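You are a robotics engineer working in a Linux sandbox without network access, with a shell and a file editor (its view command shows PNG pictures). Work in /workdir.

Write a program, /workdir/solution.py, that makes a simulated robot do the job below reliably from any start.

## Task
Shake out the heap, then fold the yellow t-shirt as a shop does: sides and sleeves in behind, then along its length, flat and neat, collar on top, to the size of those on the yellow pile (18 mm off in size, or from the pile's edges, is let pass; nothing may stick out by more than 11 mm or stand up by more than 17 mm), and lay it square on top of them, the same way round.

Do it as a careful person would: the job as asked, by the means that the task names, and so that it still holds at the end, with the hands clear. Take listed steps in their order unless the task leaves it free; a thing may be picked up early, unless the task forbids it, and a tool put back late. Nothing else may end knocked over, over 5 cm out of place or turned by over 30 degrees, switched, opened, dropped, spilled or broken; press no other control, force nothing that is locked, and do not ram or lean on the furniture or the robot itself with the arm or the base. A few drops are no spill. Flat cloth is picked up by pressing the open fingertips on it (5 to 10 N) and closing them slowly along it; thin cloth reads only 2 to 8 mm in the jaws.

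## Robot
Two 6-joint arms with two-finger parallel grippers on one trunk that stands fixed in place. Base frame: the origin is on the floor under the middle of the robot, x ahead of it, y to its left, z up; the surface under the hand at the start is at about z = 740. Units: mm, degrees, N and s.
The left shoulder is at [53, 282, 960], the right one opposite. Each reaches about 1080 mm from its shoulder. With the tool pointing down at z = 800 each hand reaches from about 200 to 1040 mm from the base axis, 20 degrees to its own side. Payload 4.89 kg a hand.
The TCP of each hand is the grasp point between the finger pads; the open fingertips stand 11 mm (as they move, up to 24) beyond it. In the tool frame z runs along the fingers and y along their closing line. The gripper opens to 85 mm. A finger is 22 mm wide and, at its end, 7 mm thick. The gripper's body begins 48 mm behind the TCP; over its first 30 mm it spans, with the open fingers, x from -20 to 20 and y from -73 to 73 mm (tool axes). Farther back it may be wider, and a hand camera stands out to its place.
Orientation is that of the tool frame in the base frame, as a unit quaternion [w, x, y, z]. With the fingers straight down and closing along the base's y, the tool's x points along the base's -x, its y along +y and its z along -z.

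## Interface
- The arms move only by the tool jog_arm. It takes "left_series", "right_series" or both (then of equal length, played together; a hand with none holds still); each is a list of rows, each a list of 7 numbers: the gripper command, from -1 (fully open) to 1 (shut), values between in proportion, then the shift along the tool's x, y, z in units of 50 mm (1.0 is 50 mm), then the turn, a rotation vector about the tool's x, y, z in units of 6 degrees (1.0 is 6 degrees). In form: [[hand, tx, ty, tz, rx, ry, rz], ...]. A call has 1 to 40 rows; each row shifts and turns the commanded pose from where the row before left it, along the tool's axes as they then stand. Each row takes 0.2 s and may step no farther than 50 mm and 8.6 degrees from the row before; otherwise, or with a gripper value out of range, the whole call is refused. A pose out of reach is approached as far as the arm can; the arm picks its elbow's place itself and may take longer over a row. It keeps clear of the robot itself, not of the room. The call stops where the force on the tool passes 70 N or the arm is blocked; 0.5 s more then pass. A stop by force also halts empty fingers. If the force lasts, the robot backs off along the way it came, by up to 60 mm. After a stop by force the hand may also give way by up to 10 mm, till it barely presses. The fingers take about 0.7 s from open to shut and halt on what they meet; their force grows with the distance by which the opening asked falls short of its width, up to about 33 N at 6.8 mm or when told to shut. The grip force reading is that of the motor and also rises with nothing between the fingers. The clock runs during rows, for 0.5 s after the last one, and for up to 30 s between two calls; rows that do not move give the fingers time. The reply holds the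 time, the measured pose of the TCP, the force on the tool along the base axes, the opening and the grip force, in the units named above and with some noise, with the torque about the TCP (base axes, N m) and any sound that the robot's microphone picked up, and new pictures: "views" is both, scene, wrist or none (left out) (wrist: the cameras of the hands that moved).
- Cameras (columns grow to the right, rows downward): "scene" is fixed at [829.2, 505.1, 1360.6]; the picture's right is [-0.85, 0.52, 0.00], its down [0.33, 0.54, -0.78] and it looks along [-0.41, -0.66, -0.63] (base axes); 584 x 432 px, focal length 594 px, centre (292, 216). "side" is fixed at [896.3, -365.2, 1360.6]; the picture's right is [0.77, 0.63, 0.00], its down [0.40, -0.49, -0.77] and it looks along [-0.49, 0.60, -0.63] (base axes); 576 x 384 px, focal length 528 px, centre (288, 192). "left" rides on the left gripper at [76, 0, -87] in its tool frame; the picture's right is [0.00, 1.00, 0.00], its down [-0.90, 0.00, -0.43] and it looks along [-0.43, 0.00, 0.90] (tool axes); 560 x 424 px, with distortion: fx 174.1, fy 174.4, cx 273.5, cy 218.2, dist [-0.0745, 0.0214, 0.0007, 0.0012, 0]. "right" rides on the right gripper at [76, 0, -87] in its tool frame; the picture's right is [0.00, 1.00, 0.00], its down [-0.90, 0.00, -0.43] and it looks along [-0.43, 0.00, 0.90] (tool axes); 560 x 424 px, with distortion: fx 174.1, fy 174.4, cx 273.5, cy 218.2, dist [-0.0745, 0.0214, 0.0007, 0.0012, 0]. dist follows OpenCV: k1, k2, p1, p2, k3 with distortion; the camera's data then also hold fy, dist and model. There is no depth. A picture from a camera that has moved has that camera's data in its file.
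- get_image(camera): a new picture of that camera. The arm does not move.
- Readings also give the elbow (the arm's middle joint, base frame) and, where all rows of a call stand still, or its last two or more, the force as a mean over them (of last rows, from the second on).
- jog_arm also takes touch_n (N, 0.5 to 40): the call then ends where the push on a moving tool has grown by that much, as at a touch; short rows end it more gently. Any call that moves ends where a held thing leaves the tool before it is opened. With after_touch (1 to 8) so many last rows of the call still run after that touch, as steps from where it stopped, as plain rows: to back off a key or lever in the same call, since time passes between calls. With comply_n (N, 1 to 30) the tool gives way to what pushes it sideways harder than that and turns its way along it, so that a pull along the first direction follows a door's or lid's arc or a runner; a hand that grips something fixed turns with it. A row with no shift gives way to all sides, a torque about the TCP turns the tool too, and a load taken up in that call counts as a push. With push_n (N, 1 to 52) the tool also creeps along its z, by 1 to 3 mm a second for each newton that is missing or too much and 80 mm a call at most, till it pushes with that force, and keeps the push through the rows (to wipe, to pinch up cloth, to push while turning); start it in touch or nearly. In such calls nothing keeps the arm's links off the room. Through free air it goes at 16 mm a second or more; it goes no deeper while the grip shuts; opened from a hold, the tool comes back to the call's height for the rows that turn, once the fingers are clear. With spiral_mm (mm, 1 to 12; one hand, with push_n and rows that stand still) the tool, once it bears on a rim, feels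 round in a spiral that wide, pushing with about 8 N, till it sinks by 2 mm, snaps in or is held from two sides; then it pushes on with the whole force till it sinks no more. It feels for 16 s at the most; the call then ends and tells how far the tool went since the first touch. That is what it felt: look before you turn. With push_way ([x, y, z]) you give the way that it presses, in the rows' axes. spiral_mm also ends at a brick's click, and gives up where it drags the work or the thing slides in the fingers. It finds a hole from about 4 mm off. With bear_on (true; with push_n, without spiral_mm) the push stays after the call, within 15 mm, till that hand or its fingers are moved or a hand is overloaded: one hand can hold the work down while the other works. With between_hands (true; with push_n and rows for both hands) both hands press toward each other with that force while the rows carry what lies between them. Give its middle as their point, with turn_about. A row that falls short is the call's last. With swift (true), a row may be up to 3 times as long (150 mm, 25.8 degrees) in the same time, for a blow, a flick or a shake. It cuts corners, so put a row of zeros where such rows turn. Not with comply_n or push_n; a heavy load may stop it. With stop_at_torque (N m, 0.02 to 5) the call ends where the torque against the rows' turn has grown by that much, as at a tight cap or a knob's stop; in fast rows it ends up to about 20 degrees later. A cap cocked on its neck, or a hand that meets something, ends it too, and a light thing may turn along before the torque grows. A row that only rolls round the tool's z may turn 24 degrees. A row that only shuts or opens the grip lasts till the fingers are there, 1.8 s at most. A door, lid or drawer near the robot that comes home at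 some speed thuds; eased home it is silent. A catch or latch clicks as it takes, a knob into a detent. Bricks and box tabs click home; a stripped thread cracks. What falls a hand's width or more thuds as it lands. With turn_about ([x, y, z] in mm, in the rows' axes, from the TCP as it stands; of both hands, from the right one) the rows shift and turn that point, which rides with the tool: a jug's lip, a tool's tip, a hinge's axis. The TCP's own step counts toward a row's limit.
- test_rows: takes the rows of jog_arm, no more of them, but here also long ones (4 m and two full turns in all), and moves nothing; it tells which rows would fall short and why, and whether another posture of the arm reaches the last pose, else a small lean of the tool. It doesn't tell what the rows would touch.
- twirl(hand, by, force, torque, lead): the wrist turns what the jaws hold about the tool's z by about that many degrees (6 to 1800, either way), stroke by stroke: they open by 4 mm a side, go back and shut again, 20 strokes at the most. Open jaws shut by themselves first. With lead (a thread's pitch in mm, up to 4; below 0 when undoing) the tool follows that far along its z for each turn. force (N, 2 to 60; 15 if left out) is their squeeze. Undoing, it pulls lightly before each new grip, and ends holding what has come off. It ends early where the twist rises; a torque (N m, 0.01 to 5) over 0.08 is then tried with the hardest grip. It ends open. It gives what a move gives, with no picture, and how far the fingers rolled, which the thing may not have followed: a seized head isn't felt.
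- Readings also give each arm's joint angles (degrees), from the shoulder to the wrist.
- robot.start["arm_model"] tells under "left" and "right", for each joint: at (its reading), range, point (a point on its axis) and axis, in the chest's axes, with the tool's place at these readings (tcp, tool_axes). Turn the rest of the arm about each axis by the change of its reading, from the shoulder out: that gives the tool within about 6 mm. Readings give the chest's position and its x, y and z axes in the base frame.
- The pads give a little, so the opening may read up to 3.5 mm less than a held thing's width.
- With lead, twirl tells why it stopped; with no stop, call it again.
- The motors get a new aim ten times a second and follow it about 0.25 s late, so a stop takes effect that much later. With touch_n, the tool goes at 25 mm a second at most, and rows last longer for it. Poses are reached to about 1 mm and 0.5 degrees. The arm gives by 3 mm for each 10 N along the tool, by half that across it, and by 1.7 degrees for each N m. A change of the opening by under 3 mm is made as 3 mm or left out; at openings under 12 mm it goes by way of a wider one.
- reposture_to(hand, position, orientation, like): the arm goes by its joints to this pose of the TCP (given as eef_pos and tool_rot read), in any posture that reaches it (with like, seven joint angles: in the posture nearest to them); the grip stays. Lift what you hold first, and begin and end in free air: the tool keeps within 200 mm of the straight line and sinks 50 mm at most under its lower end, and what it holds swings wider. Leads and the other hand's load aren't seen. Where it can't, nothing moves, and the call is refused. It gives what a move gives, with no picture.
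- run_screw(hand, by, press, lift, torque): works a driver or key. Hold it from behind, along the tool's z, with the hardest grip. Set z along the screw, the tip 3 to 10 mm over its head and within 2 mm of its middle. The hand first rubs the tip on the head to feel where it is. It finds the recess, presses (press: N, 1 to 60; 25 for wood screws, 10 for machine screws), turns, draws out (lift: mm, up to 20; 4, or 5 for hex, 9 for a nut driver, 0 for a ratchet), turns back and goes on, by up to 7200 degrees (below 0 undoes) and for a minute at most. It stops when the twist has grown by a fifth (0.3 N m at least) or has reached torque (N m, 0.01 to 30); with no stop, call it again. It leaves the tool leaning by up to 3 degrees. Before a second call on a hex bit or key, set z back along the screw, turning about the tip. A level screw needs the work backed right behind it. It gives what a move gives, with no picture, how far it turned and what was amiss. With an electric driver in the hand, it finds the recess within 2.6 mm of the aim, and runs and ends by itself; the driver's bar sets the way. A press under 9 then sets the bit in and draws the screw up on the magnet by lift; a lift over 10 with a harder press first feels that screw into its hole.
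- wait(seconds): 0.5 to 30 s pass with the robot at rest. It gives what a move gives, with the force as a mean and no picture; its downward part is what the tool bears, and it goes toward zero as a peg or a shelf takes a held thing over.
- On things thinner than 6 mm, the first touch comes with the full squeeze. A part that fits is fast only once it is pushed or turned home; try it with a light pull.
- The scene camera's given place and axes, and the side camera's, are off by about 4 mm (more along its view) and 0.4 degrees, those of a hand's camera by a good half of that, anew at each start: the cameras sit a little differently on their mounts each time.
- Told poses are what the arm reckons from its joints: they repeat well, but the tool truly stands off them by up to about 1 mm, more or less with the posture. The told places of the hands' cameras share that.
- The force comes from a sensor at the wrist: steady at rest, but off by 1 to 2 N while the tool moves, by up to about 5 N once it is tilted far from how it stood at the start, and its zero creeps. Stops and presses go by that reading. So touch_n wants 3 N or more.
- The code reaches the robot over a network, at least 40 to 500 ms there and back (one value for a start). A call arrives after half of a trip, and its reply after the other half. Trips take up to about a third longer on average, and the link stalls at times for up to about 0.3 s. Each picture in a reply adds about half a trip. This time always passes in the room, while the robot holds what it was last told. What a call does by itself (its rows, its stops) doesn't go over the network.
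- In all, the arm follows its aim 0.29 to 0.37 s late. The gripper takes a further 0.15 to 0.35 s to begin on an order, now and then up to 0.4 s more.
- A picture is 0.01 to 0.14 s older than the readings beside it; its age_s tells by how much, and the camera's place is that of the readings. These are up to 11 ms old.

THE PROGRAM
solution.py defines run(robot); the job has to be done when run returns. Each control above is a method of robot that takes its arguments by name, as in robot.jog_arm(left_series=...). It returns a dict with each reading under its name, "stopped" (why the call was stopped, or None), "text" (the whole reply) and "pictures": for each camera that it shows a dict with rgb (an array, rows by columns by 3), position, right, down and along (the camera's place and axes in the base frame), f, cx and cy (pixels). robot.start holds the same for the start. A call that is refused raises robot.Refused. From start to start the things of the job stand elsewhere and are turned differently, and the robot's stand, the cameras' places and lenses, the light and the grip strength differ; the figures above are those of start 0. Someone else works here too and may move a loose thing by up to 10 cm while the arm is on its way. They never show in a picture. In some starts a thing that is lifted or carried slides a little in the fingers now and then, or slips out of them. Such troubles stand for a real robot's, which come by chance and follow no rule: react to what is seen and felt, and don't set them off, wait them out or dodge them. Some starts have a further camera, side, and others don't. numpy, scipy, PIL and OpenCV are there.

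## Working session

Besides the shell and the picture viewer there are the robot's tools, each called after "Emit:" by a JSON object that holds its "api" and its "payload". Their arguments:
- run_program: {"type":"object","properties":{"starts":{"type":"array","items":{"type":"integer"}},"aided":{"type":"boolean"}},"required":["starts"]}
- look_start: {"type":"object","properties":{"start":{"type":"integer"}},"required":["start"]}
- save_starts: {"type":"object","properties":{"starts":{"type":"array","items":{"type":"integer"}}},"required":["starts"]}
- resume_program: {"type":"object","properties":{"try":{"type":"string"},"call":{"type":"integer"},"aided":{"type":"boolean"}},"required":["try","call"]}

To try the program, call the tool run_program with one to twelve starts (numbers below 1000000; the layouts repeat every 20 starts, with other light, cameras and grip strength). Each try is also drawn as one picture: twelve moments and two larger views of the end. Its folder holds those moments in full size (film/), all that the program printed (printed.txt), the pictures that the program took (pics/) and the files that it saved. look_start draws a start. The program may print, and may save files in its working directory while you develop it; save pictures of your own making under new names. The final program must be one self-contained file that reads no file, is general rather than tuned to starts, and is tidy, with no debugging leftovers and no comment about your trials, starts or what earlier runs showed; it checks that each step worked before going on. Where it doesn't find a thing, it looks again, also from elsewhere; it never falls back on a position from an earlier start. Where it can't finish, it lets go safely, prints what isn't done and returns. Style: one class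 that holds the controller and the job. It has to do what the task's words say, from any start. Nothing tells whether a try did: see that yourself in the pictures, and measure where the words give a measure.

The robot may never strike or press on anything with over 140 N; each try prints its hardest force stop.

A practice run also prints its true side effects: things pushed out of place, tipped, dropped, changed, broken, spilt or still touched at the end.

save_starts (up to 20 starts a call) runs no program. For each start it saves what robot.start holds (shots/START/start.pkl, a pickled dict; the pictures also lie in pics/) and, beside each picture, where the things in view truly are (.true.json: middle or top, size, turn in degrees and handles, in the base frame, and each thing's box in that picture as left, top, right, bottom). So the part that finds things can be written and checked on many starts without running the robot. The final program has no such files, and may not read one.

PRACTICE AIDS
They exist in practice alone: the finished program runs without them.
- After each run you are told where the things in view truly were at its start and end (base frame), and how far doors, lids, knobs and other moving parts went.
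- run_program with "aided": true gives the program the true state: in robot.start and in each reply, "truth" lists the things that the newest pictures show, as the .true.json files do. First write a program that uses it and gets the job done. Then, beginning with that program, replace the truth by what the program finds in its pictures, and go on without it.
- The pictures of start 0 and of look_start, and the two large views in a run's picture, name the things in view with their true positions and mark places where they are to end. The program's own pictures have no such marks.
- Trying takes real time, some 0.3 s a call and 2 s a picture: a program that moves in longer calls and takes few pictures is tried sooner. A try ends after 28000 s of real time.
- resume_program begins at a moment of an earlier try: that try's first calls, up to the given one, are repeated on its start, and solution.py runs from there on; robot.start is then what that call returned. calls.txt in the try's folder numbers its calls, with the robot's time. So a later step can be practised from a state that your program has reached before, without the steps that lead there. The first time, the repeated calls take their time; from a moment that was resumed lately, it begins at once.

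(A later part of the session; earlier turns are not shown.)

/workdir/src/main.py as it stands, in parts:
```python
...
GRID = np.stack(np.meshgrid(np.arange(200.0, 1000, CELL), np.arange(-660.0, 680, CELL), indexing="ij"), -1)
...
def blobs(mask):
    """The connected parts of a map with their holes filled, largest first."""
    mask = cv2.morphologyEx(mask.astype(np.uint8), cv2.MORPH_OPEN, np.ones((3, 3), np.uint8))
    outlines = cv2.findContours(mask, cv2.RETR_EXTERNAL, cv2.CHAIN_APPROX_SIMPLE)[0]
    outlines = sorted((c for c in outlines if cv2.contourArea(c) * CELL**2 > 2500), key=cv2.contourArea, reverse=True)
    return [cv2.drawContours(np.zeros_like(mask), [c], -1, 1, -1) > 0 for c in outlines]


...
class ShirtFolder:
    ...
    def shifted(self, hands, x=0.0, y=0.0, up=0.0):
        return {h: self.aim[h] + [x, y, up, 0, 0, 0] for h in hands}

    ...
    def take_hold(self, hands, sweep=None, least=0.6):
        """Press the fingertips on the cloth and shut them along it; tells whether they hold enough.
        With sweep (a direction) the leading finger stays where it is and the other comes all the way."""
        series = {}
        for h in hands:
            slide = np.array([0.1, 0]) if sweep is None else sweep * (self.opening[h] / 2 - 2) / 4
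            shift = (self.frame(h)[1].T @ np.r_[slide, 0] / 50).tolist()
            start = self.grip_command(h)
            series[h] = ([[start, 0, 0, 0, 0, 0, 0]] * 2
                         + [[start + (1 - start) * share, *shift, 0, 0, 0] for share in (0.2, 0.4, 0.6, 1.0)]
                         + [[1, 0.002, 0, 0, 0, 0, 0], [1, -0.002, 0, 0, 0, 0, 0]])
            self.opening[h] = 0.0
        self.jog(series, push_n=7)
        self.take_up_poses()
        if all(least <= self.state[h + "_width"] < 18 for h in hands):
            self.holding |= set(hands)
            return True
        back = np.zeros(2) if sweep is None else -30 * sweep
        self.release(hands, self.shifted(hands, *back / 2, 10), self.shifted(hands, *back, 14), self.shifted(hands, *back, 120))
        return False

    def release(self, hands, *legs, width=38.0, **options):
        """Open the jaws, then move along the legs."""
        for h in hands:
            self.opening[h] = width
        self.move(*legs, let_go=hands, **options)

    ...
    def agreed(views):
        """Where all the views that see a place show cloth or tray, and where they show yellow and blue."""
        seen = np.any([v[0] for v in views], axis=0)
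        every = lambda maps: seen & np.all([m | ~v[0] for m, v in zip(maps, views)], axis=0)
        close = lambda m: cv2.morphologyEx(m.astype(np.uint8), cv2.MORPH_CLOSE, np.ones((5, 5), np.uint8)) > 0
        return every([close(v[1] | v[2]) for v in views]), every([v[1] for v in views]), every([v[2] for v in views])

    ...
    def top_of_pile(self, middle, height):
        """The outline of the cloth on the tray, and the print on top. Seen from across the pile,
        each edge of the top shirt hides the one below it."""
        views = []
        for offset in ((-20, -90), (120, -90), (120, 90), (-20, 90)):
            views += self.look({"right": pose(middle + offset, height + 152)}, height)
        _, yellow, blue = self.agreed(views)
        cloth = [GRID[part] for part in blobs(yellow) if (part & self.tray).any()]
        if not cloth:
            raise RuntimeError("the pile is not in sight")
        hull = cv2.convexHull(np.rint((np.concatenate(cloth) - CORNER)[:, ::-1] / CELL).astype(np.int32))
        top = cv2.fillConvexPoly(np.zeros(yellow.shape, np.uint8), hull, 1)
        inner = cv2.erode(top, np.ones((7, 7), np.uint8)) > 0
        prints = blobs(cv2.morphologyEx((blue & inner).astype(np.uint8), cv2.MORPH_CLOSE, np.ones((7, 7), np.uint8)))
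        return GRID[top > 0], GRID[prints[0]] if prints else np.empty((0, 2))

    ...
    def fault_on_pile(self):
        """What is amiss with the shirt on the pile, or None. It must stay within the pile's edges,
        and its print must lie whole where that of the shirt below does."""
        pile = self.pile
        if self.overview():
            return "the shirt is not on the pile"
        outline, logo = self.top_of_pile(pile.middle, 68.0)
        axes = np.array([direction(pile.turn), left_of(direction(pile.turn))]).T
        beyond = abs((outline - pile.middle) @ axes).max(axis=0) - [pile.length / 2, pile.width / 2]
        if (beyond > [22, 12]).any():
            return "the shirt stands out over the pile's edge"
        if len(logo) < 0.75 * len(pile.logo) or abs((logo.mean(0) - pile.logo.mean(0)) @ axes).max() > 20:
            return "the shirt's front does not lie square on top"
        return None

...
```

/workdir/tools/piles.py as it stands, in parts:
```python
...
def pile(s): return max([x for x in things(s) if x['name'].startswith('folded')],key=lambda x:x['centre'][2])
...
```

View /workdir/tmp/m.png

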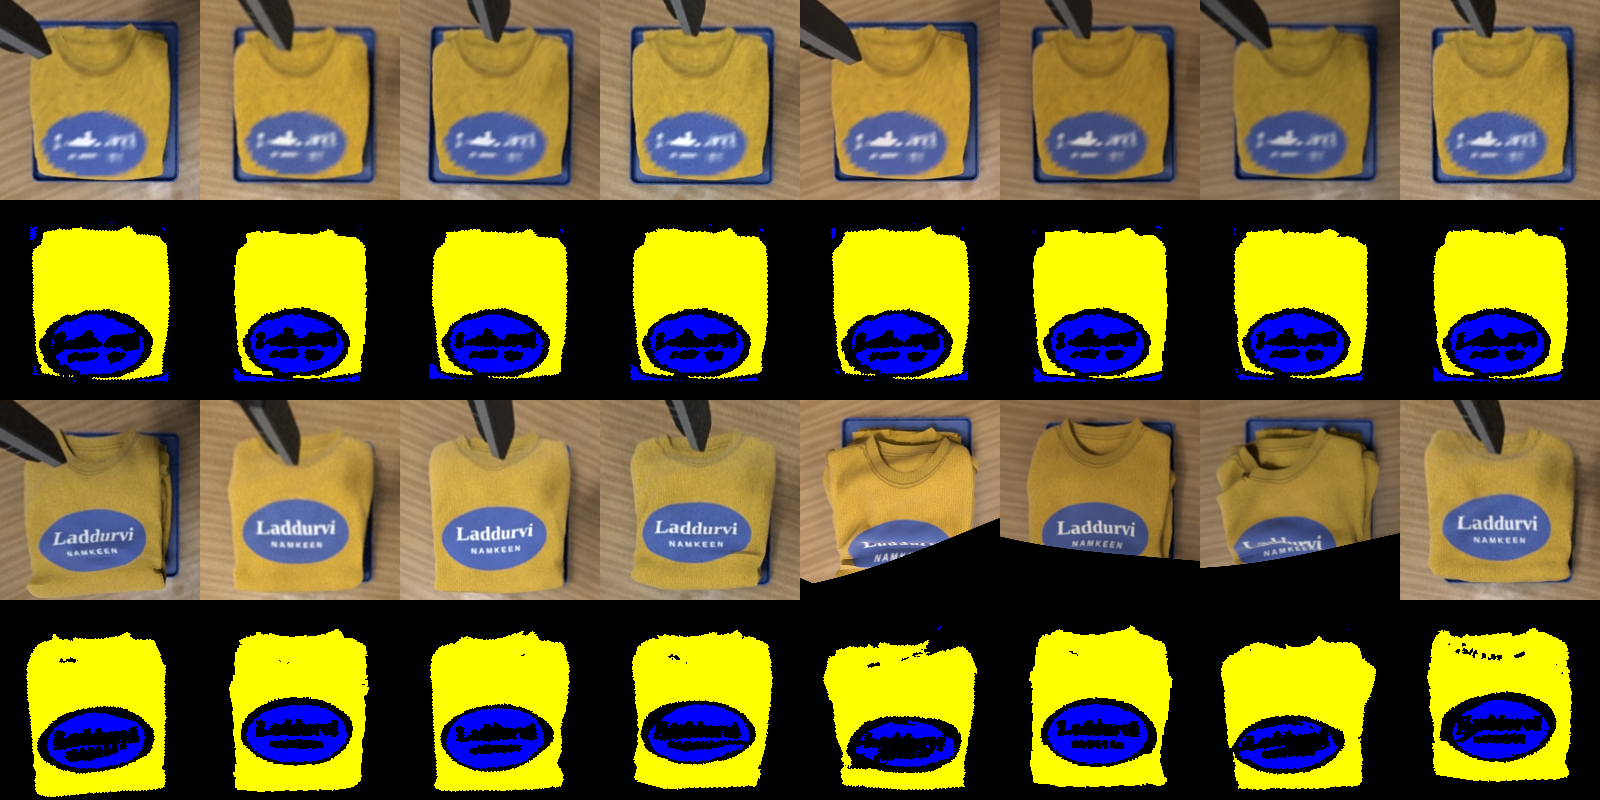

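```bash
cd /workdir && python3 - <<'EOF'
s=open('src/main.py').read()
def rep(a,b,n=1):
    global s
    assert s.count(a)==n,(s.count(a),a)
    s=s.replace(a,b)
rep('''        _, yellow, blue = self.agreed(views)
        cloth = [GRID''','''        yellow = self.agreed(views)[1]
        cloth = [GRID''')
rep('''        inner = cv2.erode(top, np.ones((7, 7), np.uint8)) > 0
        prints = blobs(cv2.morphologyEx((blue & inner).astype(np.uint8), cv2.MORPH_CLOSE, np.ones((7, 7), np.uint8)))
''','''        prints = blobs((cv2.erode(top, np.ones((7, 7), np.uint8)) > 0) & ~yellow)
''')
rep('''        beyond = abs((outline - pile.middle) @ axes).max(axis=0) - [pile.length / 2, pile.width / 2]
        if (beyond > [22, 12]).any():
            return "the shirt stands out over the pile's edge"
        if len(logo) < 0.75 * len(pile.logo) or abs((logo.mean(0) - pile.logo.mean(0)) @ axes).max() > 20:
            return "the shirt's front does not lie square on top"
''','''        # The thin collar shows a little short, the round fold a little long.
        outline = (outline - pile.middle) @ axes + [7, 0]
        if abs(np.array([outline.max(0), -outline.min(0)]) - [pile.length / 2, pile.width / 2]).max() > 15:
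            return "the shirt's edges do not meet those of the pile"
        if len(logo) < 0.8 * len(pile.logo) or np.linalg.norm(logo.mean(0) - pile.logo.mean(0)) > 35:
            return "the shirt's front does not lie smooth on top"
''')
rep('''        back = np.zeros(2) if sweep is None else -30 * sweep
        self.release(hands, self.shifted(hands, *back / 2, 10), self.shifted(hands, *back, 14), self.shifted(hands, *back, 120))
''','''        back = np.zeros(2) if sweep is None else -30 * sweep
        self.release(hands, self.shifted(hands, *back, 12), self.shifted(hands, *back, 120))
''')
open('src/main.py','w').write(s)
EOF
python3 tmp/endchk.py 022_start41 022_start44 022_start46 022_start51 021_start20 021_start23 021_start24 021_start26 021_start29 021_start38; python3 - <<'EOF'
import re,glob,ast,numpy as np
for r in sorted(glob.glob('/workdir/runs/02[12]_*')):
    log=open(r+'/log.txt').read()
    for m in re.findall(r"side_errors (\[\[.*\]\])",log)[1::2]:
        e=np.array(ast.literal_eval(m)); chest=e[:,:3].mean(1,keepdims=True); o=e-chest
        print(r[-11:],'width-pile %.0f'%chest.sum(),'chest dev %.0f'%abs(o[:,:3]).max(),'hem out %.0f in %.0f'%(o[:,3:].max(),o[:,3:].min()), re.findall(r"measure_packet.*'length': (\d+).*'width': (\d+)",log))
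EOF
```

```text
022_start41 pile [-0. -1.] 3.5 242 210 logo [-57.  -2.] 2682 | after [-141. -100.] [102. 110.] logo [-2. 13.] 1.26 | truth [-132.  -93.] [105. 102.]
022_start44 pile [ 1. -0.] -0.5 233 207 logo [-63.   5.] 3213 | after [-138. -101.] [107. 107.] logo [16.  0.] 1.06 | truth [-131. -106.] [119. 109.]
022_start46 pile [0. 1.] -0.1 236 211 logo [-64.   5.] 3239 | after [-137. -104.] [102. 105.] logo [8. 2.] 1.0 | truth [-129. -100.] [109. 105.]
022_start51 pile [0. 0.] 0.1 236 211 logo [-64.   4.] 3267 | after [-133. -109.] [103. 103.] logo [16.  1.] 0.99 | truth [-130. -113.] [108.  98.]
021_start20 pile [0. 0.] -0.2 237 210 logo [-64.   5.] 3286 | after [-131. -114.] [100. 116.] logo [11. -6.] 0.95 | truth [-131. -107.] [110. 127.]
021_start23 pile [ 1. -1.] 0.8 238 209 logo [-57.  -5.] 2632 | after [-136. -115.] [ 86. 116.] logo [-10.   1.] 1.15 | truth [-130. -113.] [ 87. 119.]
021_start24 pile [ 0. -0.] 0.1 234 209 logo [-64.   5.] 3242 | after [-131. -107.] [110. 107.] logo [15. -2.] 1.07 | truth [-126. -106.] [112. 102.]
021_start26 pile [ 1. -0.] 0.1 234 210 logo [-63.   5.] 3217 | after [-100.  -74.] [114. 135.] logo [13. 24.] 0.92 | truth [-117. -113.] [110. 103.]
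021_start29 pile [ 1. -0.] -0.1 235 208 logo [-63.   6.] 3213 | after [-135. -113.] [ 94. 120.] logo [-4. 12.] 0.88 | truth [-140. -113.] [ 94. 118.]
021_start38 pile [ 0. -0.] -0.1 234 209 logo [-63.   4.] 3264 | after [-122. -107.] [108. 110.] logo [24. -2.] 1.08 | truth [-115. -107.] [113.  99.]
021_start20 width-pile -12 chest dev 4 hem out 9 in 3 [('230', '214')]
021_start23 width-pile -17 chest dev 5 hem out 4 in -3 [('224', '201')]
021_start24 width-pile -14 chest dev 2 hem out 7 in 2 [('234', '201')]
021_start26 width-pile -20 chest dev 2 hem out 16 in 6 [('231', '212')]
021_start29 width-pile -16 chest dev 5 hem out 17 in 2 [('236', '205')]
021_start31 width-pile -18 chest dev 4 hem out 8 in 4 [('238', '208')]
021_start33 width-pile 100 chest dev 46 hem out 8 in -42 []
021_start38 width-pile -9 chest dev 3 hem out 5 in -1 [('229', '205')]
022_start40 width-pile -14 chest dev 3 hem out 5 in -4 [('237', '197')]
022_start41 width-pile -19 chest dev 4 hem out 5 in -4 [('238', '200')]
022_start44 width-pile -12 chest dev 8 hem out 1 in -17 [('239', '206')]
022_start46 width-pile -20 chest dev 3 hem out 4 in -9 [('233', '202')]
022_start51 width-pile -14 chest dev 5 hem out 1 in -18 [('238', '198')]
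```

```bash
cd /workdir && wc -l src/*.py && sed -n 1,330p src/main.py
```

```text
  104 src/debug.py
  967 src/main.py
 1071 total
"""Shake out a heaped t-shirt, fold it as a shop does and lay it on the pile."""
from types import SimpleNamespace

import cv2
import numpy as np
from scipy.spatial.transform import Rotation

HANDS = ("left", "right")
SIDE = {"left": 1, "right": -1}
OTHER = {"left": "right", "right": "left"}
DOWN = np.diag([-1.0, 1.0, -1.0])

TABLE = 740.0       # height of the table top
TIP = 24.0          # the shut fingertips stand this far beyond the TCP
OPEN = 85.0         # widest opening of the jaws
LEFT_LIMIT = 620.0  # the left wrist keeps to this side of the wall
SHELF = (700.0, 1465.0)  # the arms keep in front of this x or below this z
MOST_ROLL = 168.0   # the last joint turns no farther
TRUNK = 130.0       # the arms keep this far from the robot's upright axis
FOLD_X = 625.0      # the shirt is folded lying sideways, this far from the robot
TIME_LIMIT = 1900.0

# Top-down maps cover this part of the table: first index along x, second along y.
CELL = 2.0
CORNER = np.array([200.0, -660.0])
GRID = np.stack(np.meshgrid(np.arange(200.0, 1000, CELL), np.arange(-660.0, 680, CELL), indexing="ij"), -1)

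# The outline of a wide-open finger in its hand's picture, in focal lengths from the centre.
FINGER_IN_VIEW = np.array([(0.37, 0.6), (0.29, 0.11), (0.46, 0.11), (0.92, 0.37), (2.0, 1.2), (2.0, 2.0)])

# Rough measures of the open shirt, to recognise it by; the folds go by what is seen.
BODY_WIDTH = 355.0
BODY_LENGTH = 475.0
ARMPIT = 270.0
SIDE_SPAN = 352.0  # from a hem corner to the tip of the sleeve


def unit(v):
    return np.asarray(v, float) / np.linalg.norm(v)


def heading(v):
    return float(np.degrees(np.arctan2(v[1], v[0])))


def direction(degrees):
    return np.array([np.cos(np.radians(degrees)), np.sin(np.radians(degrees))])


def left_of(v):
    return np.array([-v[1], v[0]])


def pose(xy, height, roll=0.0, tilt=(0.0, 0.0)):
    """A hand pose: fingertip x, y and height over the table, the roll about the fingers,
    and the tilt (degrees) of the fingers from straight down toward x and toward y."""
    return np.array([xy[0], xy[1], height, roll, tilt[0], tilt[1]], float)


def tool_frame(p):
    """The TCP and the tool's axes at a hand pose."""
    swing = Rotation.from_rotvec([p[5], -p[4], 0.0], degrees=True)
    axes = (swing * Rotation.from_euler("z", p[3], degrees=True)).as_matrix() @ DOWN
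    return np.array([p[0], p[1], TABLE + p[2]]) - TIP * axes[:, 2], axes


def pair(middle, height, span, turn=0.0, pitch=0.0, leans=(0.0, 0.0)):
    """Poses of two hands that hold an edge between them, with the pads along that edge.
    Both pitch ahead, and each leans its wrist away from the other one."""
    ahead = direction(turn)
    return {h: pose(np.asarray(middle) + SIDE[h] * span / 2 * left_of(ahead), height, turn - 90 * SIDE[h],
                    pitch * ahead - SIDE[h] * lean * left_of(ahead)) for h, lean in zip(HANDS, leans)}


def arm_heading(hand, point):
    """Where an arm points when its wrist stands over a point."""
    out = point[:2] - [60.0, 420.0 * SIDE[hand]]
    return heading(out) + SIDE[hand] * np.degrees(np.arcsin(min(133 / np.linalg.norm(out), 1)))


def arm_shape(hand, p):
    """The shoulder-to-wrist distance at a hand pose, and the arm as capsules (end, end, radius)."""
    tcp, axes = tool_frame(p)
    x, y, z = axes.T
    base = np.array([60.0, 420.0 * SIDE[hand], 960.0])
    wrist3 = tcp - 242 * z
    swing = arm_heading(hand, wrist3)
    ahead, across = np.r_[direction(swing), 0], np.r_[direction(swing + 90), 0]
    inward = -SIDE[hand] * across
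    wrist2 = wrist3 - 100 * unit(np.cross(z, across))
    wrist1 = wrist2 - 127 * inward
    far, high = (wrist1 - base) @ ahead, wrist1[2] - base[2]
    stretch = np.hypot(far, high)
    rise = np.arctan2(high, far) + np.arccos(np.clip((425**2 + stretch**2 - 392**2) / (850 * stretch), -1, 1))
    elbow = base + 425 * (np.cos(rise) * ahead + [0, 0, np.sin(rise)])
    capsules = [(elbow, wrist1, 42), (wrist1, wrist2, 42), (wrist2, wrist3, 42),
                (base + 138 * inward, elbow + 138 * inward, 55), (elbow + 138 * inward, elbow, 66),
                (wrist3 - 20 * z, tcp - 130 * z, 42), (tcp - 130 * z, tcp - 10 * z, 30),
                (tcp - 55 * z - 45 * y, tcp - 55 * z + 45 * y, 30), (tcp - 100 * z, tcp - 87 * z + 76 * x, 25)]
    return stretch, capsules


def in_reach(hand, p):
    """The pose, with the fingers leaning away from the shoulder or toward it as far as reach needs."""
    swing = arm_heading(hand, p[:2] - 266 * np.sin(np.radians(p[4:])))
    p = np.r_[p[:3], np.clip(p[3], swing - MOST_ROLL, swing + MOST_ROLL), p[4:]]
    outward = unit(p[:2] - [60.0, 420.0 * SIDE[hand]])
    leaning = lambda degrees: p + np.r_[0, 0, 0, 0, degrees * outward]
    stretch = arm_shape(hand, p)[0]
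    if 175 <= stretch <= 803:
        return p
    low, high = 0.0, (80.0 - p[4:] @ outward if stretch > 803 else -50.0)
    for _ in range(9):
        middle = (low + high) / 2
        now = arm_shape(hand, leaning(middle))[0]
        if now <= 803 if stretch > 803 else now >= 175:
            high = middle
        else:
            low = middle
    return leaning(high)


def room_at(poses):
    """How much room (mm) is left at these poses: to the other arm, the trunk, the room and the end of reach."""
    shapes = {h: arm_shape(h, poses[h]) for h in HANDS}
    share = np.linspace(0, 1, 12)[:, None]
    spots = {h: np.concatenate([a + share * (b - a) for a, b, _ in shapes[h][1]]) for h in HANDS}
    radii = {h: np.repeat([r for _, _, r in shapes[h][1]], len(share)) for h in HANDS}
    apart = np.linalg.norm(spots["left"][:, None] - spots["right"], axis=2)
    between = (apart - radii["left"][:, None] - radii["right"]).min()
    shelf = min(((SHELF - spots[h][:, ::2]).max(axis=1) - radii[h]).min() for h in HANDS)
    trunk = min((np.linalg.norm(spots[h][:, :2], axis=1) - radii[h]).min() for h in HANDS) - TRUNK
    reach = 3 * (816 - max(shapes[h][0] for h in HANDS))
    return min(between - 20, trunk, shelf, LEFT_LIMIT - spots["left"][:, 1].max(), reach)


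def project(camera, points):
    """Where points of the base frame show in a camera's picture."""
    ray = points - np.asarray(camera["position"])
    depth = np.maximum(ray @ np.asarray(camera["along"]), 1.0)
    x, y = ray @ np.asarray(camera["right"]) / depth, ray @ np.asarray(camera["down"]) / depth
    k1, k2, p1, p2, k3 = camera.get("dist", np.zeros(5))
    r2 = np.minimum(x * x + y * y, 9.0)
    gain = 1 + k1 * r2 + k2 * r2**2 + k3 * r2**3
    x, y = x * gain + 2 * p1 * x * y + p2 * (r2 + 2 * x * x), y * gain + p1 * (r2 + 2 * y * y) + 2 * p2 * x * y
    return camera["f"] * x + camera["cx"], camera.get("fy", camera["f"]) * y + camera["cy"]


def blobs(mask):
    """The connected parts of a map with their holes filled, largest first."""
    mask = cv2.morphologyEx(mask.astype(np.uint8), cv2.MORPH_OPEN, np.ones((3, 3), np.uint8))
    outlines = cv2.findContours(mask, cv2.RETR_EXTERNAL, cv2.CHAIN_APPROX_SIMPLE)[0]
    outlines = sorted((c for c in outlines if cv2.contourArea(c) * CELL**2 > 2500), key=cv2.contourArea, reverse=True)
    return [cv2.drawContours(np.zeros_like(mask), [c], -1, 1, -1) > 0 for c in outlines]


def sample(mask, points):
    """A map's values at points of the table."""
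    cell = np.rint((points - CORNER) / CELL).astype(int)
    return mask[np.clip(cell[..., 0], 0, mask.shape[0] - 1), np.clip(cell[..., 1], 0, mask.shape[1] - 1)]


def outermost(points, way, depth=6.0):
    """The middle of the points that lie farthest along a direction."""
    along = points @ way
    best = points[along.argmax()]
    return points[(along > along.max() - depth) & (np.linalg.norm(points - best, axis=1) < 60)].mean(0)


def edges(points, ahead, low, high):
    """The right and the left edge of an outline, as the median over a stretch along a direction."""
    along, across = points @ ahead, points @ left_of(ahead)
    slices = [across[abs(along - s) <= 2] for s in np.arange(low, high + 1, 4.0)]
    found = [(s.min() - CELL / 2, s.max() + CELL / 2) for s in slices if len(s)]
    if not found:
        raise RuntimeError("an edge of the cloth is not where it should be")
    return np.median(found, axis=0)


def fit_rectangle(points, near):
    """Middle, heading, length and width of a roughly rectangular outline that lies near a heading."""
    turn = near
    for _ in range(3):
        ahead = direction(turn)
        along = points @ ahead
        middle, reach = (along.min() + along.max()) / 2, np.ptp(along)
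        back = edges(points, ahead, middle - 0.38 * reach, middle - 0.08 * reach)
        front = edges(points, ahead, middle + 0.02 * reach, middle + 0.32 * reach)
        turn += np.degrees((front - back).mean() / (0.4 * reach))
    ahead = direction(turn)
    along = points @ ahead
    low, high = np.percentile(along, [0.3, 99.7])
    right, left = edges(points, ahead, low + 30, high - 45)
    return SimpleNamespace(middle=(low + high) / 2 * ahead + (right + left) / 2 * left_of(ahead),
                           turn=turn, length=high - low + CELL, width=left - right)


class ShirtFolder:
    """Moves both arms, looks through the hand cameras and carries out the job."""

    def __init__(self, robot):
        self.robot = robot
        self.state = robot.start
        self.aim = {h: self.measured(h, 0.0) for h in HANDS}
        self.opening = {h: float(self.state[h + "_width"]) for h in HANDS}
        self.holding = set()
        self.wood = {}
        self.pile = None
        self.tray = np.zeros(GRID.shape[:2], bool)
        self.clear = -90.0  # the table is free to the left of this y
        self.lane = 200.0   # the shirt is shaken out around this y
        self.on_pile = False

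    # ---- moving ----

    def frame(self, hand):
        w, x, y, z = self.state[hand + "_tool_rot"]
        return np.array(self.state[hand + "_eef_pos"], float), Rotation.from_quat([x, y, z, w]).as_matrix()

    def measured(self, hand, near_roll):
        """The hand's pose as the robot reads it."""
        tcp, axes = self.frame(hand)
        finger = axes[:, 2]
        tilt = finger[:2] / max(np.linalg.norm(finger[:2]), 1e-9) * np.degrees(np.arccos(np.clip(-finger[2], -1, 1)))
        upright = Rotation.from_rotvec([-tilt[1], tilt[0], 0.0], degrees=True).apply(axes[:, 1])
        roll = (heading(upright) - 90 - near_roll + 180) % 360 - 180 + near_roll
        tip = tcp + TIP * finger
        return pose(tip, tip[2] - TABLE, roll, tilt)

    def plan(self, legs, step=45.0, turn=8.0):
        """Poses of both hands, row by row, along legs that each give the goal of one hand or both."""
        aim = dict(self.aim)
        path = [{h: in_reach(h, aim[h]) for h in HANDS}]
        for leg in legs:
            start, aim = aim, {**aim, **leg}
            at = lambda share: {h: in_reach(h, start[h] + share * (aim[h] - start[h])) for h in HANDS}
            marks = np.linspace(0, 1, 13)
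            coarse = [at(share) for share in marks]
            cost = [max(max(np.linalg.norm(tool_frame(b[h])[0] - tool_frame(a[h])[0]) / step,
                            np.linalg.norm((b[h] - a[h])[3:]) / turn) for h in HANDS) + 1e-6
                    for a, b in zip(coarse, coarse[1:])]
            spent = np.r_[0, np.cumsum(cost)]
            rows = int(np.ceil(spent[-1]))
            path += [at(np.interp(spent[-1] * k / rows, spent, marks)) for k in range(1, rows + 1)]
        return path[1:], aim

    def room_along(self, legs):
        return min(map(room_at, self.plan(legs)[0]))

    def roomy(self, choices, enough=12.0):
        """The first of several ways (lists of legs) that leaves the arms room, or else the roomiest."""
        tried = []
        for legs in choices:
            tried.append((self.room_along(legs), legs))
            if tried[-1][0] >= enough:
                break
        return max(tried, key=lambda t: t[0])[1]

    def rows_for(self, path, hands, limit):
        """Rows of jog_arm that take the hands along a path; steps over the limit are divided."""
        series = {h: [] for h in hands}
        frames = {h: self.frame(h) for h in hands}
        for poses in path:
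            steps = {}
            for h in hands:
                (tcp, axes), frames[h] = frames[h], tool_frame(poses[h])
                steps[h] = axes.T @ (frames[h][0] - tcp), Rotation.from_matrix(axes.T @ frames[h][1])
            parts = int(max(max(np.linalg.norm(shift) / 49.5, np.degrees(spin.magnitude()) / 8.5)
                            for shift, spin in steps.values()) / limit) + 1
            for h, (shift, spin) in steps.items():
                share = spin.as_rotvec(degrees=True) / parts
                for k in range(parts):
                    local = Rotation.from_rotvec(-k * share, degrees=True).apply(shift / parts)
                    series[h].append([self.grip_command(h), *(local / 50).tolist(), *(share / 6).tolist()])
        return series

    def grip_command(self, hand):
        return float(np.clip(1 - 2 * self.opening[hand] / OPEN, -1, 1))

    def jog(self, series, **options):
        """One call of the robot; what a hand holds must still be there afterwards."""
        self.state = self.robot.jog_arm(**{h + "_series": rows for h, rows in series.items()}, **options)
        for h in self.holding:
            if self.state[h + "_width"] < 0.6:
                self.take_up_poses()
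                raise RuntimeError(f"the cloth slipped from the {h} hand")

    def take_up_poses(self):
        self.aim = {h: self.measured(h, self.aim[h][3]) for h in HANDS}

    def move(self, *legs, step=45.0, settle=0, let_go=(), **options):
        """Move along the legs and check the arrival. let_go: hands that first open where they stand."""
        path, aim = self.plan(legs, step * (3 if options.get("swift") else 1))
        if min(map(room_at, path)) < min(-20, room_at(self.aim_in_reach()) - 5):
            raise RuntimeError("there is no room for the next move")
        hands = [h for h in HANDS if h in let_go or any(h in leg for leg in legs)]
        self.holding -= set(let_go)
        series = self.rows_for(path + path[-1:] * settle, hands, 3 if options.get("swift") else 1)
        if let_go:
            series = {h: [[self.grip_command(h), 0, 0, 0, 0, 0, 0]] + rows for h, rows in series.items()}
        views = options.pop("views", "none")
        count = len(series[hands[0]])
        for first in range(0, count, 40):
            self.jog({h: rows[first:first + 40] for h, rows in series.items()},
                     views=views if first + 40 >= count else "none", **options)
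            if self.state["stopped"]:
                break
        missed = max(np.linalg.norm(self.frame(h)[0] - tool_frame(path[-1][h])[0]) for h in hands)
        if self.state["stopped"] or missed > 15:
            self.take_up_poses()
            if "touch_n" not in options:
                raise RuntimeError(f"a move ended early ({self.state['stopped'] or 'out of reach'})")
        else:
            self.aim = aim

    def aim_in_reach(self):
        return {h: in_reach(h, self.aim[h]) for h in HANDS}

    def shifted(self, hands, x=0.0, y=0.0, up=0.0):
        return {h: self.aim[h] + [x, y, up, 0, 0, 0] for h in hands}

    def span(self):
        return float(np.linalg.norm((self.aim["left"] - self.aim["right"])[:3]))

    # ---- handling cloth ----

    @staticmethod
    def approach(spots, aside=None):
        """The legs that bring the fingertips down on spots (poses on the table) while another hand goes
        aside. Where the hands are to stand close, the right one comes in from its own side."""
```

```bash
cd /workdir && sed -n 330,660p src/main.py
```

```text
        aside. Where the hands are to stand close, the right one comes in from its own side."""
        close = len(spots) == 2 and abs(spots["left"][1] - spots["right"][1]) < 120
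        steps = ((140, -130), (80, 0), (8, 0)) if close else ((140, 0), (8, 0))
        legs = [{h: p + [0, y * (h == "right"), up, 0, 0, 0] for h, p in spots.items()} for up, y in steps]
        legs[0].update(aside or {})
        return legs

    def clear_of_tray(self, points, margin):
        tray = GRID[self.tray][::7]
        return all(np.linalg.norm(tray - point[:2], axis=1).min() > margin for point in points)

    def pinch(self, spots, width, sweep=None, least=0.6, aside=None):
        """Set the open fingertips on cloth that lies on the table, and take hold of it."""
        if not self.clear_of_tray(spots.values(), 30):
            raise RuntimeError("the cloth lies too near the tray")
        self.opening.update(dict.fromkeys(spots, width))
        self.move(*self.approach(spots, aside))
        return self.take_hold(list(spots), sweep, least)

    def take_hold(self, hands, sweep=None, least=0.6):
        """Press the fingertips on the cloth and shut them along it; tells whether they hold enough.
        With sweep (a direction) the leading finger stays where it is and the other comes all the way."""
        series = {}
        for h in hands:
            slide = np.array([0.1, 0]) if sweep is None else sweep * (self.opening[h] / 2 - 2) / 4
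            shift = (self.frame(h)[1].T @ np.r_[slide, 0] / 50).tolist()
            start = self.grip_command(h)
            series[h] = ([[start, 0, 0, 0, 0, 0, 0]] * 2
                         + [[start + (1 - start) * share, *shift, 0, 0, 0] for share in (0.2, 0.4, 0.6, 1.0)]
                         + [[1, 0.002, 0, 0, 0, 0, 0], [1, -0.002, 0, 0, 0, 0, 0]])
            self.opening[h] = 0.0
        self.jog(series, push_n=7)
        self.take_up_poses()
        if all(least <= self.state[h + "_width"] < 18 for h in hands):
            self.holding |= set(hands)
            return True
        back = np.zeros(2) if sweep is None else -30 * sweep
        self.release(hands, self.shifted(hands, *back, 12), self.shifted(hands, *back, 120))
        return False

    def release(self, hands, *legs, width=38.0, **options):
        """Open the jaws, then move along the legs."""
        for h in hands:
            self.opening[h] = width
        self.move(*legs, let_go=hands, **options)

    def shake(self, hands):
        jerks = [(-30, 45), (40, -45), (-30, 45), (40, -45), (0, 0)]
        self.move(*[self.shifted(hands, x=x, up=up) for x, up in jerks], settle=2, swift=True)

    def stretch(self, most):
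        """Draw the hands apart till the cloth between them is taut, and ease off again."""
        if most < 6:
            return
        along = (self.aim["left"] - self.aim["right"])[:2] / self.span()
        apart = lambda by: {h: self.aim[h] + np.r_[SIDE[h] * by / 2 * along, 0, 0, 0, 0] for h in HANDS}
        self.move(apart(most), touch_n=3)
        if self.state["stopped"]:
            self.move(apart(-16))

    def lay(self, depth, end, turn=0.0):
        """Draw what hangs from both hands out on the table, away from the robot, and let go.
        It is laid less turned than asked where the arms have no room."""
        steps = ((depth + 70, depth + 25), (depth + 25, depth - 50), (depth - 20, depth - 150),
                 (70, 45), (0, 10), (-32, 11), (-40, 80))
        legs = self.roomy([pair(np.asarray(end) - back * direction(share * turn), up, self.span(), share * turn)
                           for back, up in steps] for share in (1.0, 0.75, 0.5, 0.25, 0.0))
        self.move(*legs[:5])
        self.release(HANDS, *legs[5:], step=35)

    # ---- seeing ----

    def top_down(self, hand, height):
        """What a hand's newest picture shows of a level plane: maps of seen, yellow and blue."""
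        camera = self.state["pictures"][hand]
        columns, rows = project(camera, np.dstack([GRID, np.full(GRID.shape[:2], TABLE + height)]))
        light = np.log(cv2.GaussianBlur(camera["rgb"].astype(np.float32), (0, 0), 0.6) + 8)
        red, green, blue = np.moveaxis(light, -1, 0)
        free = np.ones(red.shape, np.uint8)
        outline = np.r_[FINGER_IN_VIEW, FINGER_IN_VIEW[::-1] * [-1, 1]] * camera["f"] + [camera["cx"], camera["cy"]]
        cv2.fillPoly(free, [outline.astype(np.int32)], 0)
        layers = np.dstack([2 * green - red - blue, red - blue, free]).astype(np.float32)
        yellowness, warmth, seen = np.moveaxis(
            cv2.remap(layers, columns.astype(np.float32), rows.astype(np.float32), cv2.INTER_LINEAR), -1, 0)
        seen = seen > 0.99
        if hand not in self.wood:
            table = seen & (GRID[..., 0] > 350)
            self.wood[hand] = np.median(yellowness[table]), np.median(warmth[table])
        return (seen, seen & (yellowness - self.wood[hand][0] > 0.23), seen & (warmth - self.wood[hand][1] < -1.0))

    @staticmethod
    def agreed(views):
        """Where all the views that see a place show cloth or tray, and where they show yellow and blue."""
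        seen = np.any([v[0] for v in views], axis=0)
        every = lambda maps: seen & np.all([m | ~v[0] for m, v in zip(maps, views)], axis=0)
        close = lambda m: cv2.morphologyEx(m.astype(np.uint8), cv2.MORPH_CLOSE, np.ones((5, 5), np.uint8)) > 0
        return every([close(v[1] | v[2]) for v in views]), every([v[1] for v in views]), every([v[2] for v in views])

    def look(self, goals, height):
        """Look down from these hand poses, between the open fingers."""
        self.opening.update(dict.fromkeys(goals, OPEN))
        self.move(goals, settle=1, views="wrist")
        return [self.top_down(h, height) for h in goals]

    def look_for_shirt(self, goals, height=6.0):
        """The outline of the loose shirt and of the print on it, or None. What the pile hides is left out."""
        views = self.look(goals, height)
        for hand, (seen, _, _) in zip(goals, views):
            eye = np.asarray(self.state["pictures"][hand]["position"])
            for level in (0, 45, 90):
                seen &= ~sample(self.tray, GRID + (eye[:2] - GRID) * level / (eye[2] - TABLE))
        filled, yellow, blue = self.agreed(views)
        for part in blobs(filled):
            if (part & yellow).sum() > 0.4 * part.sum() and part.sum() * CELL**2 > 10000:
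                return SimpleNamespace(mask=part, points=GRID[part], blue=part & blue)
        return None

    def overview(self, ahead=0.0, aside=0.0, up=0.0):
        return self.look_for_shirt({h: pose((630 + ahead, self.lane + aside + 140 * SIDE[h]), 370 + up) for h in HANDS})

    def find_shirt(self):
        """Look for the loose shirt with both hands, from other places if need be."""
        for place in ((0, 0, 0), (-140, 0, 40), (100, 60, 0), (0, -300, 40)):
            shirt = self.overview(*place)
            if shirt:
                return shirt
        self.on_pile = True
        raise RuntimeError("the shirt is not in sight on the table")

    def look_at_folded(self, middle, height):
        """Look from over two opposite corners, so that thick edges show at their true places."""
        goals = {h: pose(middle + [70 + 100 * SIDE[h], 130 * SIDE[h]], height) for h in HANDS}
        return self.look_for_shirt(goals, 12.0) or self.find_shirt()

    def find_pile(self):
        """Find the tray and measure the top shirt on it."""
        for x, y in ((600, -250), (480, -330), (720, -330), (600, -50)):
            views = self.look({"left": pose((600, y + 480), 360), "right": pose((x, y), 360)}, 14.0)
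            filled, yellow, blue = self.agreed(views[1:])
            for part in blobs(filled):
                middle, size, _ = cv2.minAreaRect(GRID[part].astype(np.float32))
                boxy = part.sum() * CELL**2 > 0.85 * size[0] * size[1]
                if boxy and 180 < min(size) and max(size) < 350 and (part & blue).sum() > 0.15 * part.sum():
                    self.tray = cv2.dilate(part.astype(np.uint8), np.ones((9, 9), np.uint8)) > 0
                    self.clear = float(np.clip(GRID[part][:, 1].max() + 45, -80, 20))
                    self.lane = float(np.clip(self.clear + 240, 185, 230))
                    self.pile = self.measure_pile(np.array(middle))
                    return
        raise RuntimeError("the pile is not in sight")

    def top_of_pile(self, middle, height):
        """The outline of the cloth on the tray, and the print on top. Seen from across the pile,
        each edge of the top shirt hides the one below it."""
        views = []
        for offset in ((-20, -90), (120, -90), (120, 90), (-20, 90)):
            views += self.look({"right": pose(middle + offset, height + 152)}, height)
        yellow = self.agreed(views)[1]
        cloth = [GRID[part] for part in blobs(yellow) if (part & self.tray).any()]
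        if not cloth:
            raise RuntimeError("the pile is not in sight")
        hull = cv2.convexHull(np.rint((np.concatenate(cloth) - CORNER)[:, ::-1] / CELL).astype(np.int32))
        top = cv2.fillConvexPoly(np.zeros(yellow.shape, np.uint8), hull, 1)
        prints = blobs((cv2.erode(top, np.ones((7, 7), np.uint8)) > 0) & ~yellow)
        return GRID[top > 0], GRID[prints[0]] if prints else np.empty((0, 2))

    def measure_pile(self, middle):
        """The place and size of the pile's top shirt; the print tells which end has the collar."""
        outline, logo = self.top_of_pile(middle, 38.0)
        if len(outline) * CELL**2 < 25000 or not len(logo):
            raise RuntimeError("the pile is not in sight")
        pile = fit_rectangle(outline, heading(outline.mean(0) - logo.mean(0)))
        # The rounded edges lie in shade and are not seen as yellow.
        pile.middle += 3 * direction(pile.turn)
        pile.length += 10
        pile.width += 4
        pile.logo = logo
        return pile

    @staticmethod
    def find_body(shirt):
        """Where the body of an open shirt fits the outline best: hem, direction to the collar, fit (0 to 1)."""
        across, along = np.meshgrid(np.arange(-216.0, 217, 8), np.arange(-40.0, 441, 8))
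        margin = np.minimum(BODY_WIDTH / 2 - abs(across), along)
        inside = margin > 6
        outside = (margin < -6) & (along < ARMPIT - 40)
        rim = inside & (margin < 50) & (along < ARMPIT)
        weight = (0.5 * inside / inside.sum() + 0.5 * rim / rim.sum() - outside / outside.sum()).astype(np.float32)
        middle = shirt.points.mean(0)
        steps = np.arange(-400.0, 401, 8)
        best = None
        for turn in range(0, 360, 3):
            up = direction(turn)
            patch = sample(shirt.mask, middle + steps[:, None, None] * up + steps[None, :, None] * left_of(up))
            score = cv2.matchTemplate(patch.astype(np.float32), weight, cv2.TM_CCORR)
            row, column = np.unravel_index(score.argmax(), score.shape)
            if best is None or score.max() > best.fit:
                hem = middle + (steps[row] + 40) * up + (steps[column] + 216) * left_of(up)
                best = SimpleNamespace(fit=float(score.max()), hem=hem, up=up)
        best.face_up = shirt.blue.sum() * CELL**2 > 1500
        return best

    @staticmethod
    def find_sides(shirt, body):
        """The hem corner and the sleeve tip of each side, the nearer side first; None where tucked away."""
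        angle_at = lambda point: 360 * (np.linalg.norm(shirt.points - point, axis=1) < 70).sum() * CELL**2 / (np.pi * 70**2)
        top = shirt.points[(shirt.points - body.hem) @ body.up > ARMPIT + 20]
        sides = []
        for outward in sorted((left_of(body.up), -left_of(body.up)), key=lambda way: way[0]):
            due = body.hem + BODY_WIDTH / 2 * outward
            near = shirt.points[np.linalg.norm(shirt.points - due, axis=1) < 150]
            corner = outermost(near, unit(outward - body.up), 3.0) if len(near) else None
            sleeve = outermost(top, outward) if len(top) else None
            if corner is not None and (np.linalg.norm(corner - due) > 40 or angle_at(corner) > 128):
                corner = None
            if sleeve is not None and ((sleeve - body.hem) @ outward < 198 or angle_at(sleeve) > 145):
                sleeve = None
            sides.append((corner, sleeve))
        return sides

    @staticmethod
    def measure_flat(shirt, body):
        """The axis, collar, hem and width of a shirt that lies open, and how far it is from straight."""
        points, ahead = shirt.points, -body.up
        hull = cv2.approxPolyDP(cv2.convexHull(points.astype(np.float32)), 2.0, True)[:, 0]
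        chords = [(a, b) for a, b in zip(hull, np.roll(hull, 1, axis=0))
                  if np.linalg.norm(a - b) > 70 and (body.hem - (a + b) / 2) @ ahead > BODY_LENGTH - 130]
        if not chords:
            return None
        collar = np.mean(min(chords, key=lambda c: abs(unit(c[0] - c[1]) @ ahead)), axis=0)
        hem = (points @ ahead).max()
        low, high = (edges(points, ahead, hem - back - 60, hem - back) for back in (170, 50))
        slant = heading(ahead) + np.degrees((high - low).mean() / 120)
        waist = (hem - 140) * ahead + (low + high).mean() / 2 * left_of(ahead)
        ahead = unit(waist - collar)
        across = collar @ left_of(ahead)
        lengths = [-edges(points, left_of(ahead), across + side - 20, across + side + 20)[0] - collar @ ahead
                   for side in (-130, 0, 130)]
        out = (points - collar) @ left_of(ahead)
        return SimpleNamespace(collar=collar, ahead=ahead, lengths=np.array(lengths), widths=np.ptp([low, high], axis=1),
                               slant=(slant - heading(ahead) + 180) % 360 - 180,
                               sleeves=np.array([(side * out > BODY_WIDTH / 2 + 8).sum() * CELL**2 for side in (1, -1)]))

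    # ---- shaking out ----

    def can_pinch(self, spots, aside=None):
        upright = all(np.linalg.norm(in_reach(h, p)[4:] - p[4:]) < 14 for h, p in spots.items())
        turnable = all(abs(in_reach(h, p)[3] - p[3]) < 15 for h, p in spots.items())
        return (upright and turnable and self.clear_of_tray(spots.values(), 40)
                and self.room_along(self.approach(spots, aside)) > 12)

    @staticmethod
    def parked(hand):
        return {hand: pose((560, 440) if hand == "left" else (520, -300), 300)}

    def take_tip(self, shirt, ways, hands, keep_other=False):
        """Pinch the end of the cloth that lies farthest along the first direction that a hand can take."""
        for way in ways:
            for hand in hands:
                roll = (heading(way) + 90 + 40 * SIDE[hand]) % 180 - 90 - 40 * SIDE[hand]
                spots = {hand: pose(outermost(shirt.points, way) - 15 * way, 0, roll)}
                aside = None if keep_other else self.parked(OTHER[hand])
                if self.can_pinch(spots, aside):
                    if self.pinch(spots, 46, aside=aside):
                        return hand
                    raise RuntimeError("the hand pinched nothing")
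        raise RuntimeError("the shirt is out of reach")

    def trail(self, hand, end):
        """Shake the shirt by one hand and draw it out, so that its lowest corner ends up farthest behind."""
        roll = self.aim[hand][3]
        rise = min(430 if self.on_pile else 160, 590 - self.aim[hand][2])
        self.move({**self.shifted([hand], up=rise), **self.parked(OTHER[hand])}, {hand: pose((450, 130), 590, roll)})
        self.on_pile = False
        self.shake([hand])
        self.move({hand: pose((335, 130), 555, roll)}, {hand: pose(end, 30, roll)})

    def put_down(self, hand):
        self.trail(hand, (860, 130))
        self.release([hand], self.shifted([hand], up=120))

    @staticmethod
    def ways_behind(shirt, end):
        far = shirt.points[np.linalg.norm(shirt.points - end, axis=1).argmax()]
        return [direction(heading(far - end) + off) for off in (0, 25, -25, 50, -50)]

    def take_by_far_corners(self, shirt):
        """Whatever state the shirt is in, get two corners that lie far apart and lay it out by them."""
        middle = shirt.points.mean(0)
        ways = sorted((direction(a) for a in range(0, 360, 20)), key=lambda w: -((shirt.points - middle) @ w).max())
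        self.put_down(self.take_tip(shirt, ways, HANDS))
        shirt = self.find_shirt()
        self.take_tip(shirt, self.ways_behind(shirt, (860, 130)), ["right"])
        end = (890, self.lane - 225)
        self.trail("right", end)
        shirt = self.look_for_shirt({"left": pose((560, 190), 300)})
        if not shirt:
            raise RuntimeError("the shirt is not in sight")
        self.take_tip(shirt, self.ways_behind(shirt, end), ["left"], keep_other=True)
        return self.lay_wide()

    def lifts(self, start, height):
        """Ways to lift what both hands hold at these poses till it hangs in front of the robot."""
        middle = (start["left"] + start["right"])[:2] / 2
        between = (start["left"] - start["right"])[:2]
        span, turn = np.linalg.norm(between), (heading(between) + 90) % 360 - 180
        leans = np.array([-SIDE[h] * start[h][4:] @ between / span for h in HANDS])
        goal = np.array([500.0, self.lane])
        for lag, rise in ((2.0, 0.6), (1.0, 0.6), (0.5, 1.0), (0.5, 1.6)):
            yield [{h: start[h] + [0, 0, 60, 0, 0, 0] for h in HANDS}] + [
                pair(middle + share * (goal - middle), 70 + share**rise * 310, span, turn * (1 - share**lag), 0,
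                     (1 - share**2) * leans) for share in (0.33, 0.67, 1.0)] + [pair(goal, height, span)]

    def take_pair(self, shirt, points, bites=(22, 22), scoop=None):
        """Pinch two corners of the cloth (the left hand's first), if the hands can. With scoop (the way
        into the cloth) the fingers take up the very edge, which leaves no crease."""
        along = unit(points[0] - points[1])
        turn = (heading(along) + 90) % 360 - 180
        places = []
        for point, bite in zip(points, bites):
            into = unit(shirt.points[np.linalg.norm(shirt.points - point, axis=1) < 50].mean(0) - point)
            places.append(point + (bite * into if scoop is None else 15 * scoop + 20 * (into @ along) * along))
        dip = 0 if scoop is None else 10 * scoop
        for leans in ((0, 0), (0, 20), (20, 0), (20, 20), (0, -20), (0, 35)):
            spots = {h: pose(place, 0, turn - 90 * SIDE[h], dip - SIDE[h] * lean * along)
                     for h, place, lean in zip(HANDS, places, leans)}
            if self.can_pinch(spots) and any(self.room_along(self.approach(spots) + legs) > 14
                                             for legs in self.lifts(spots, 380)):
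                if self.pinch(spots, 42, scoop):
                    return True
                raise RuntimeError("a hand pinched nothing")
        return False
```

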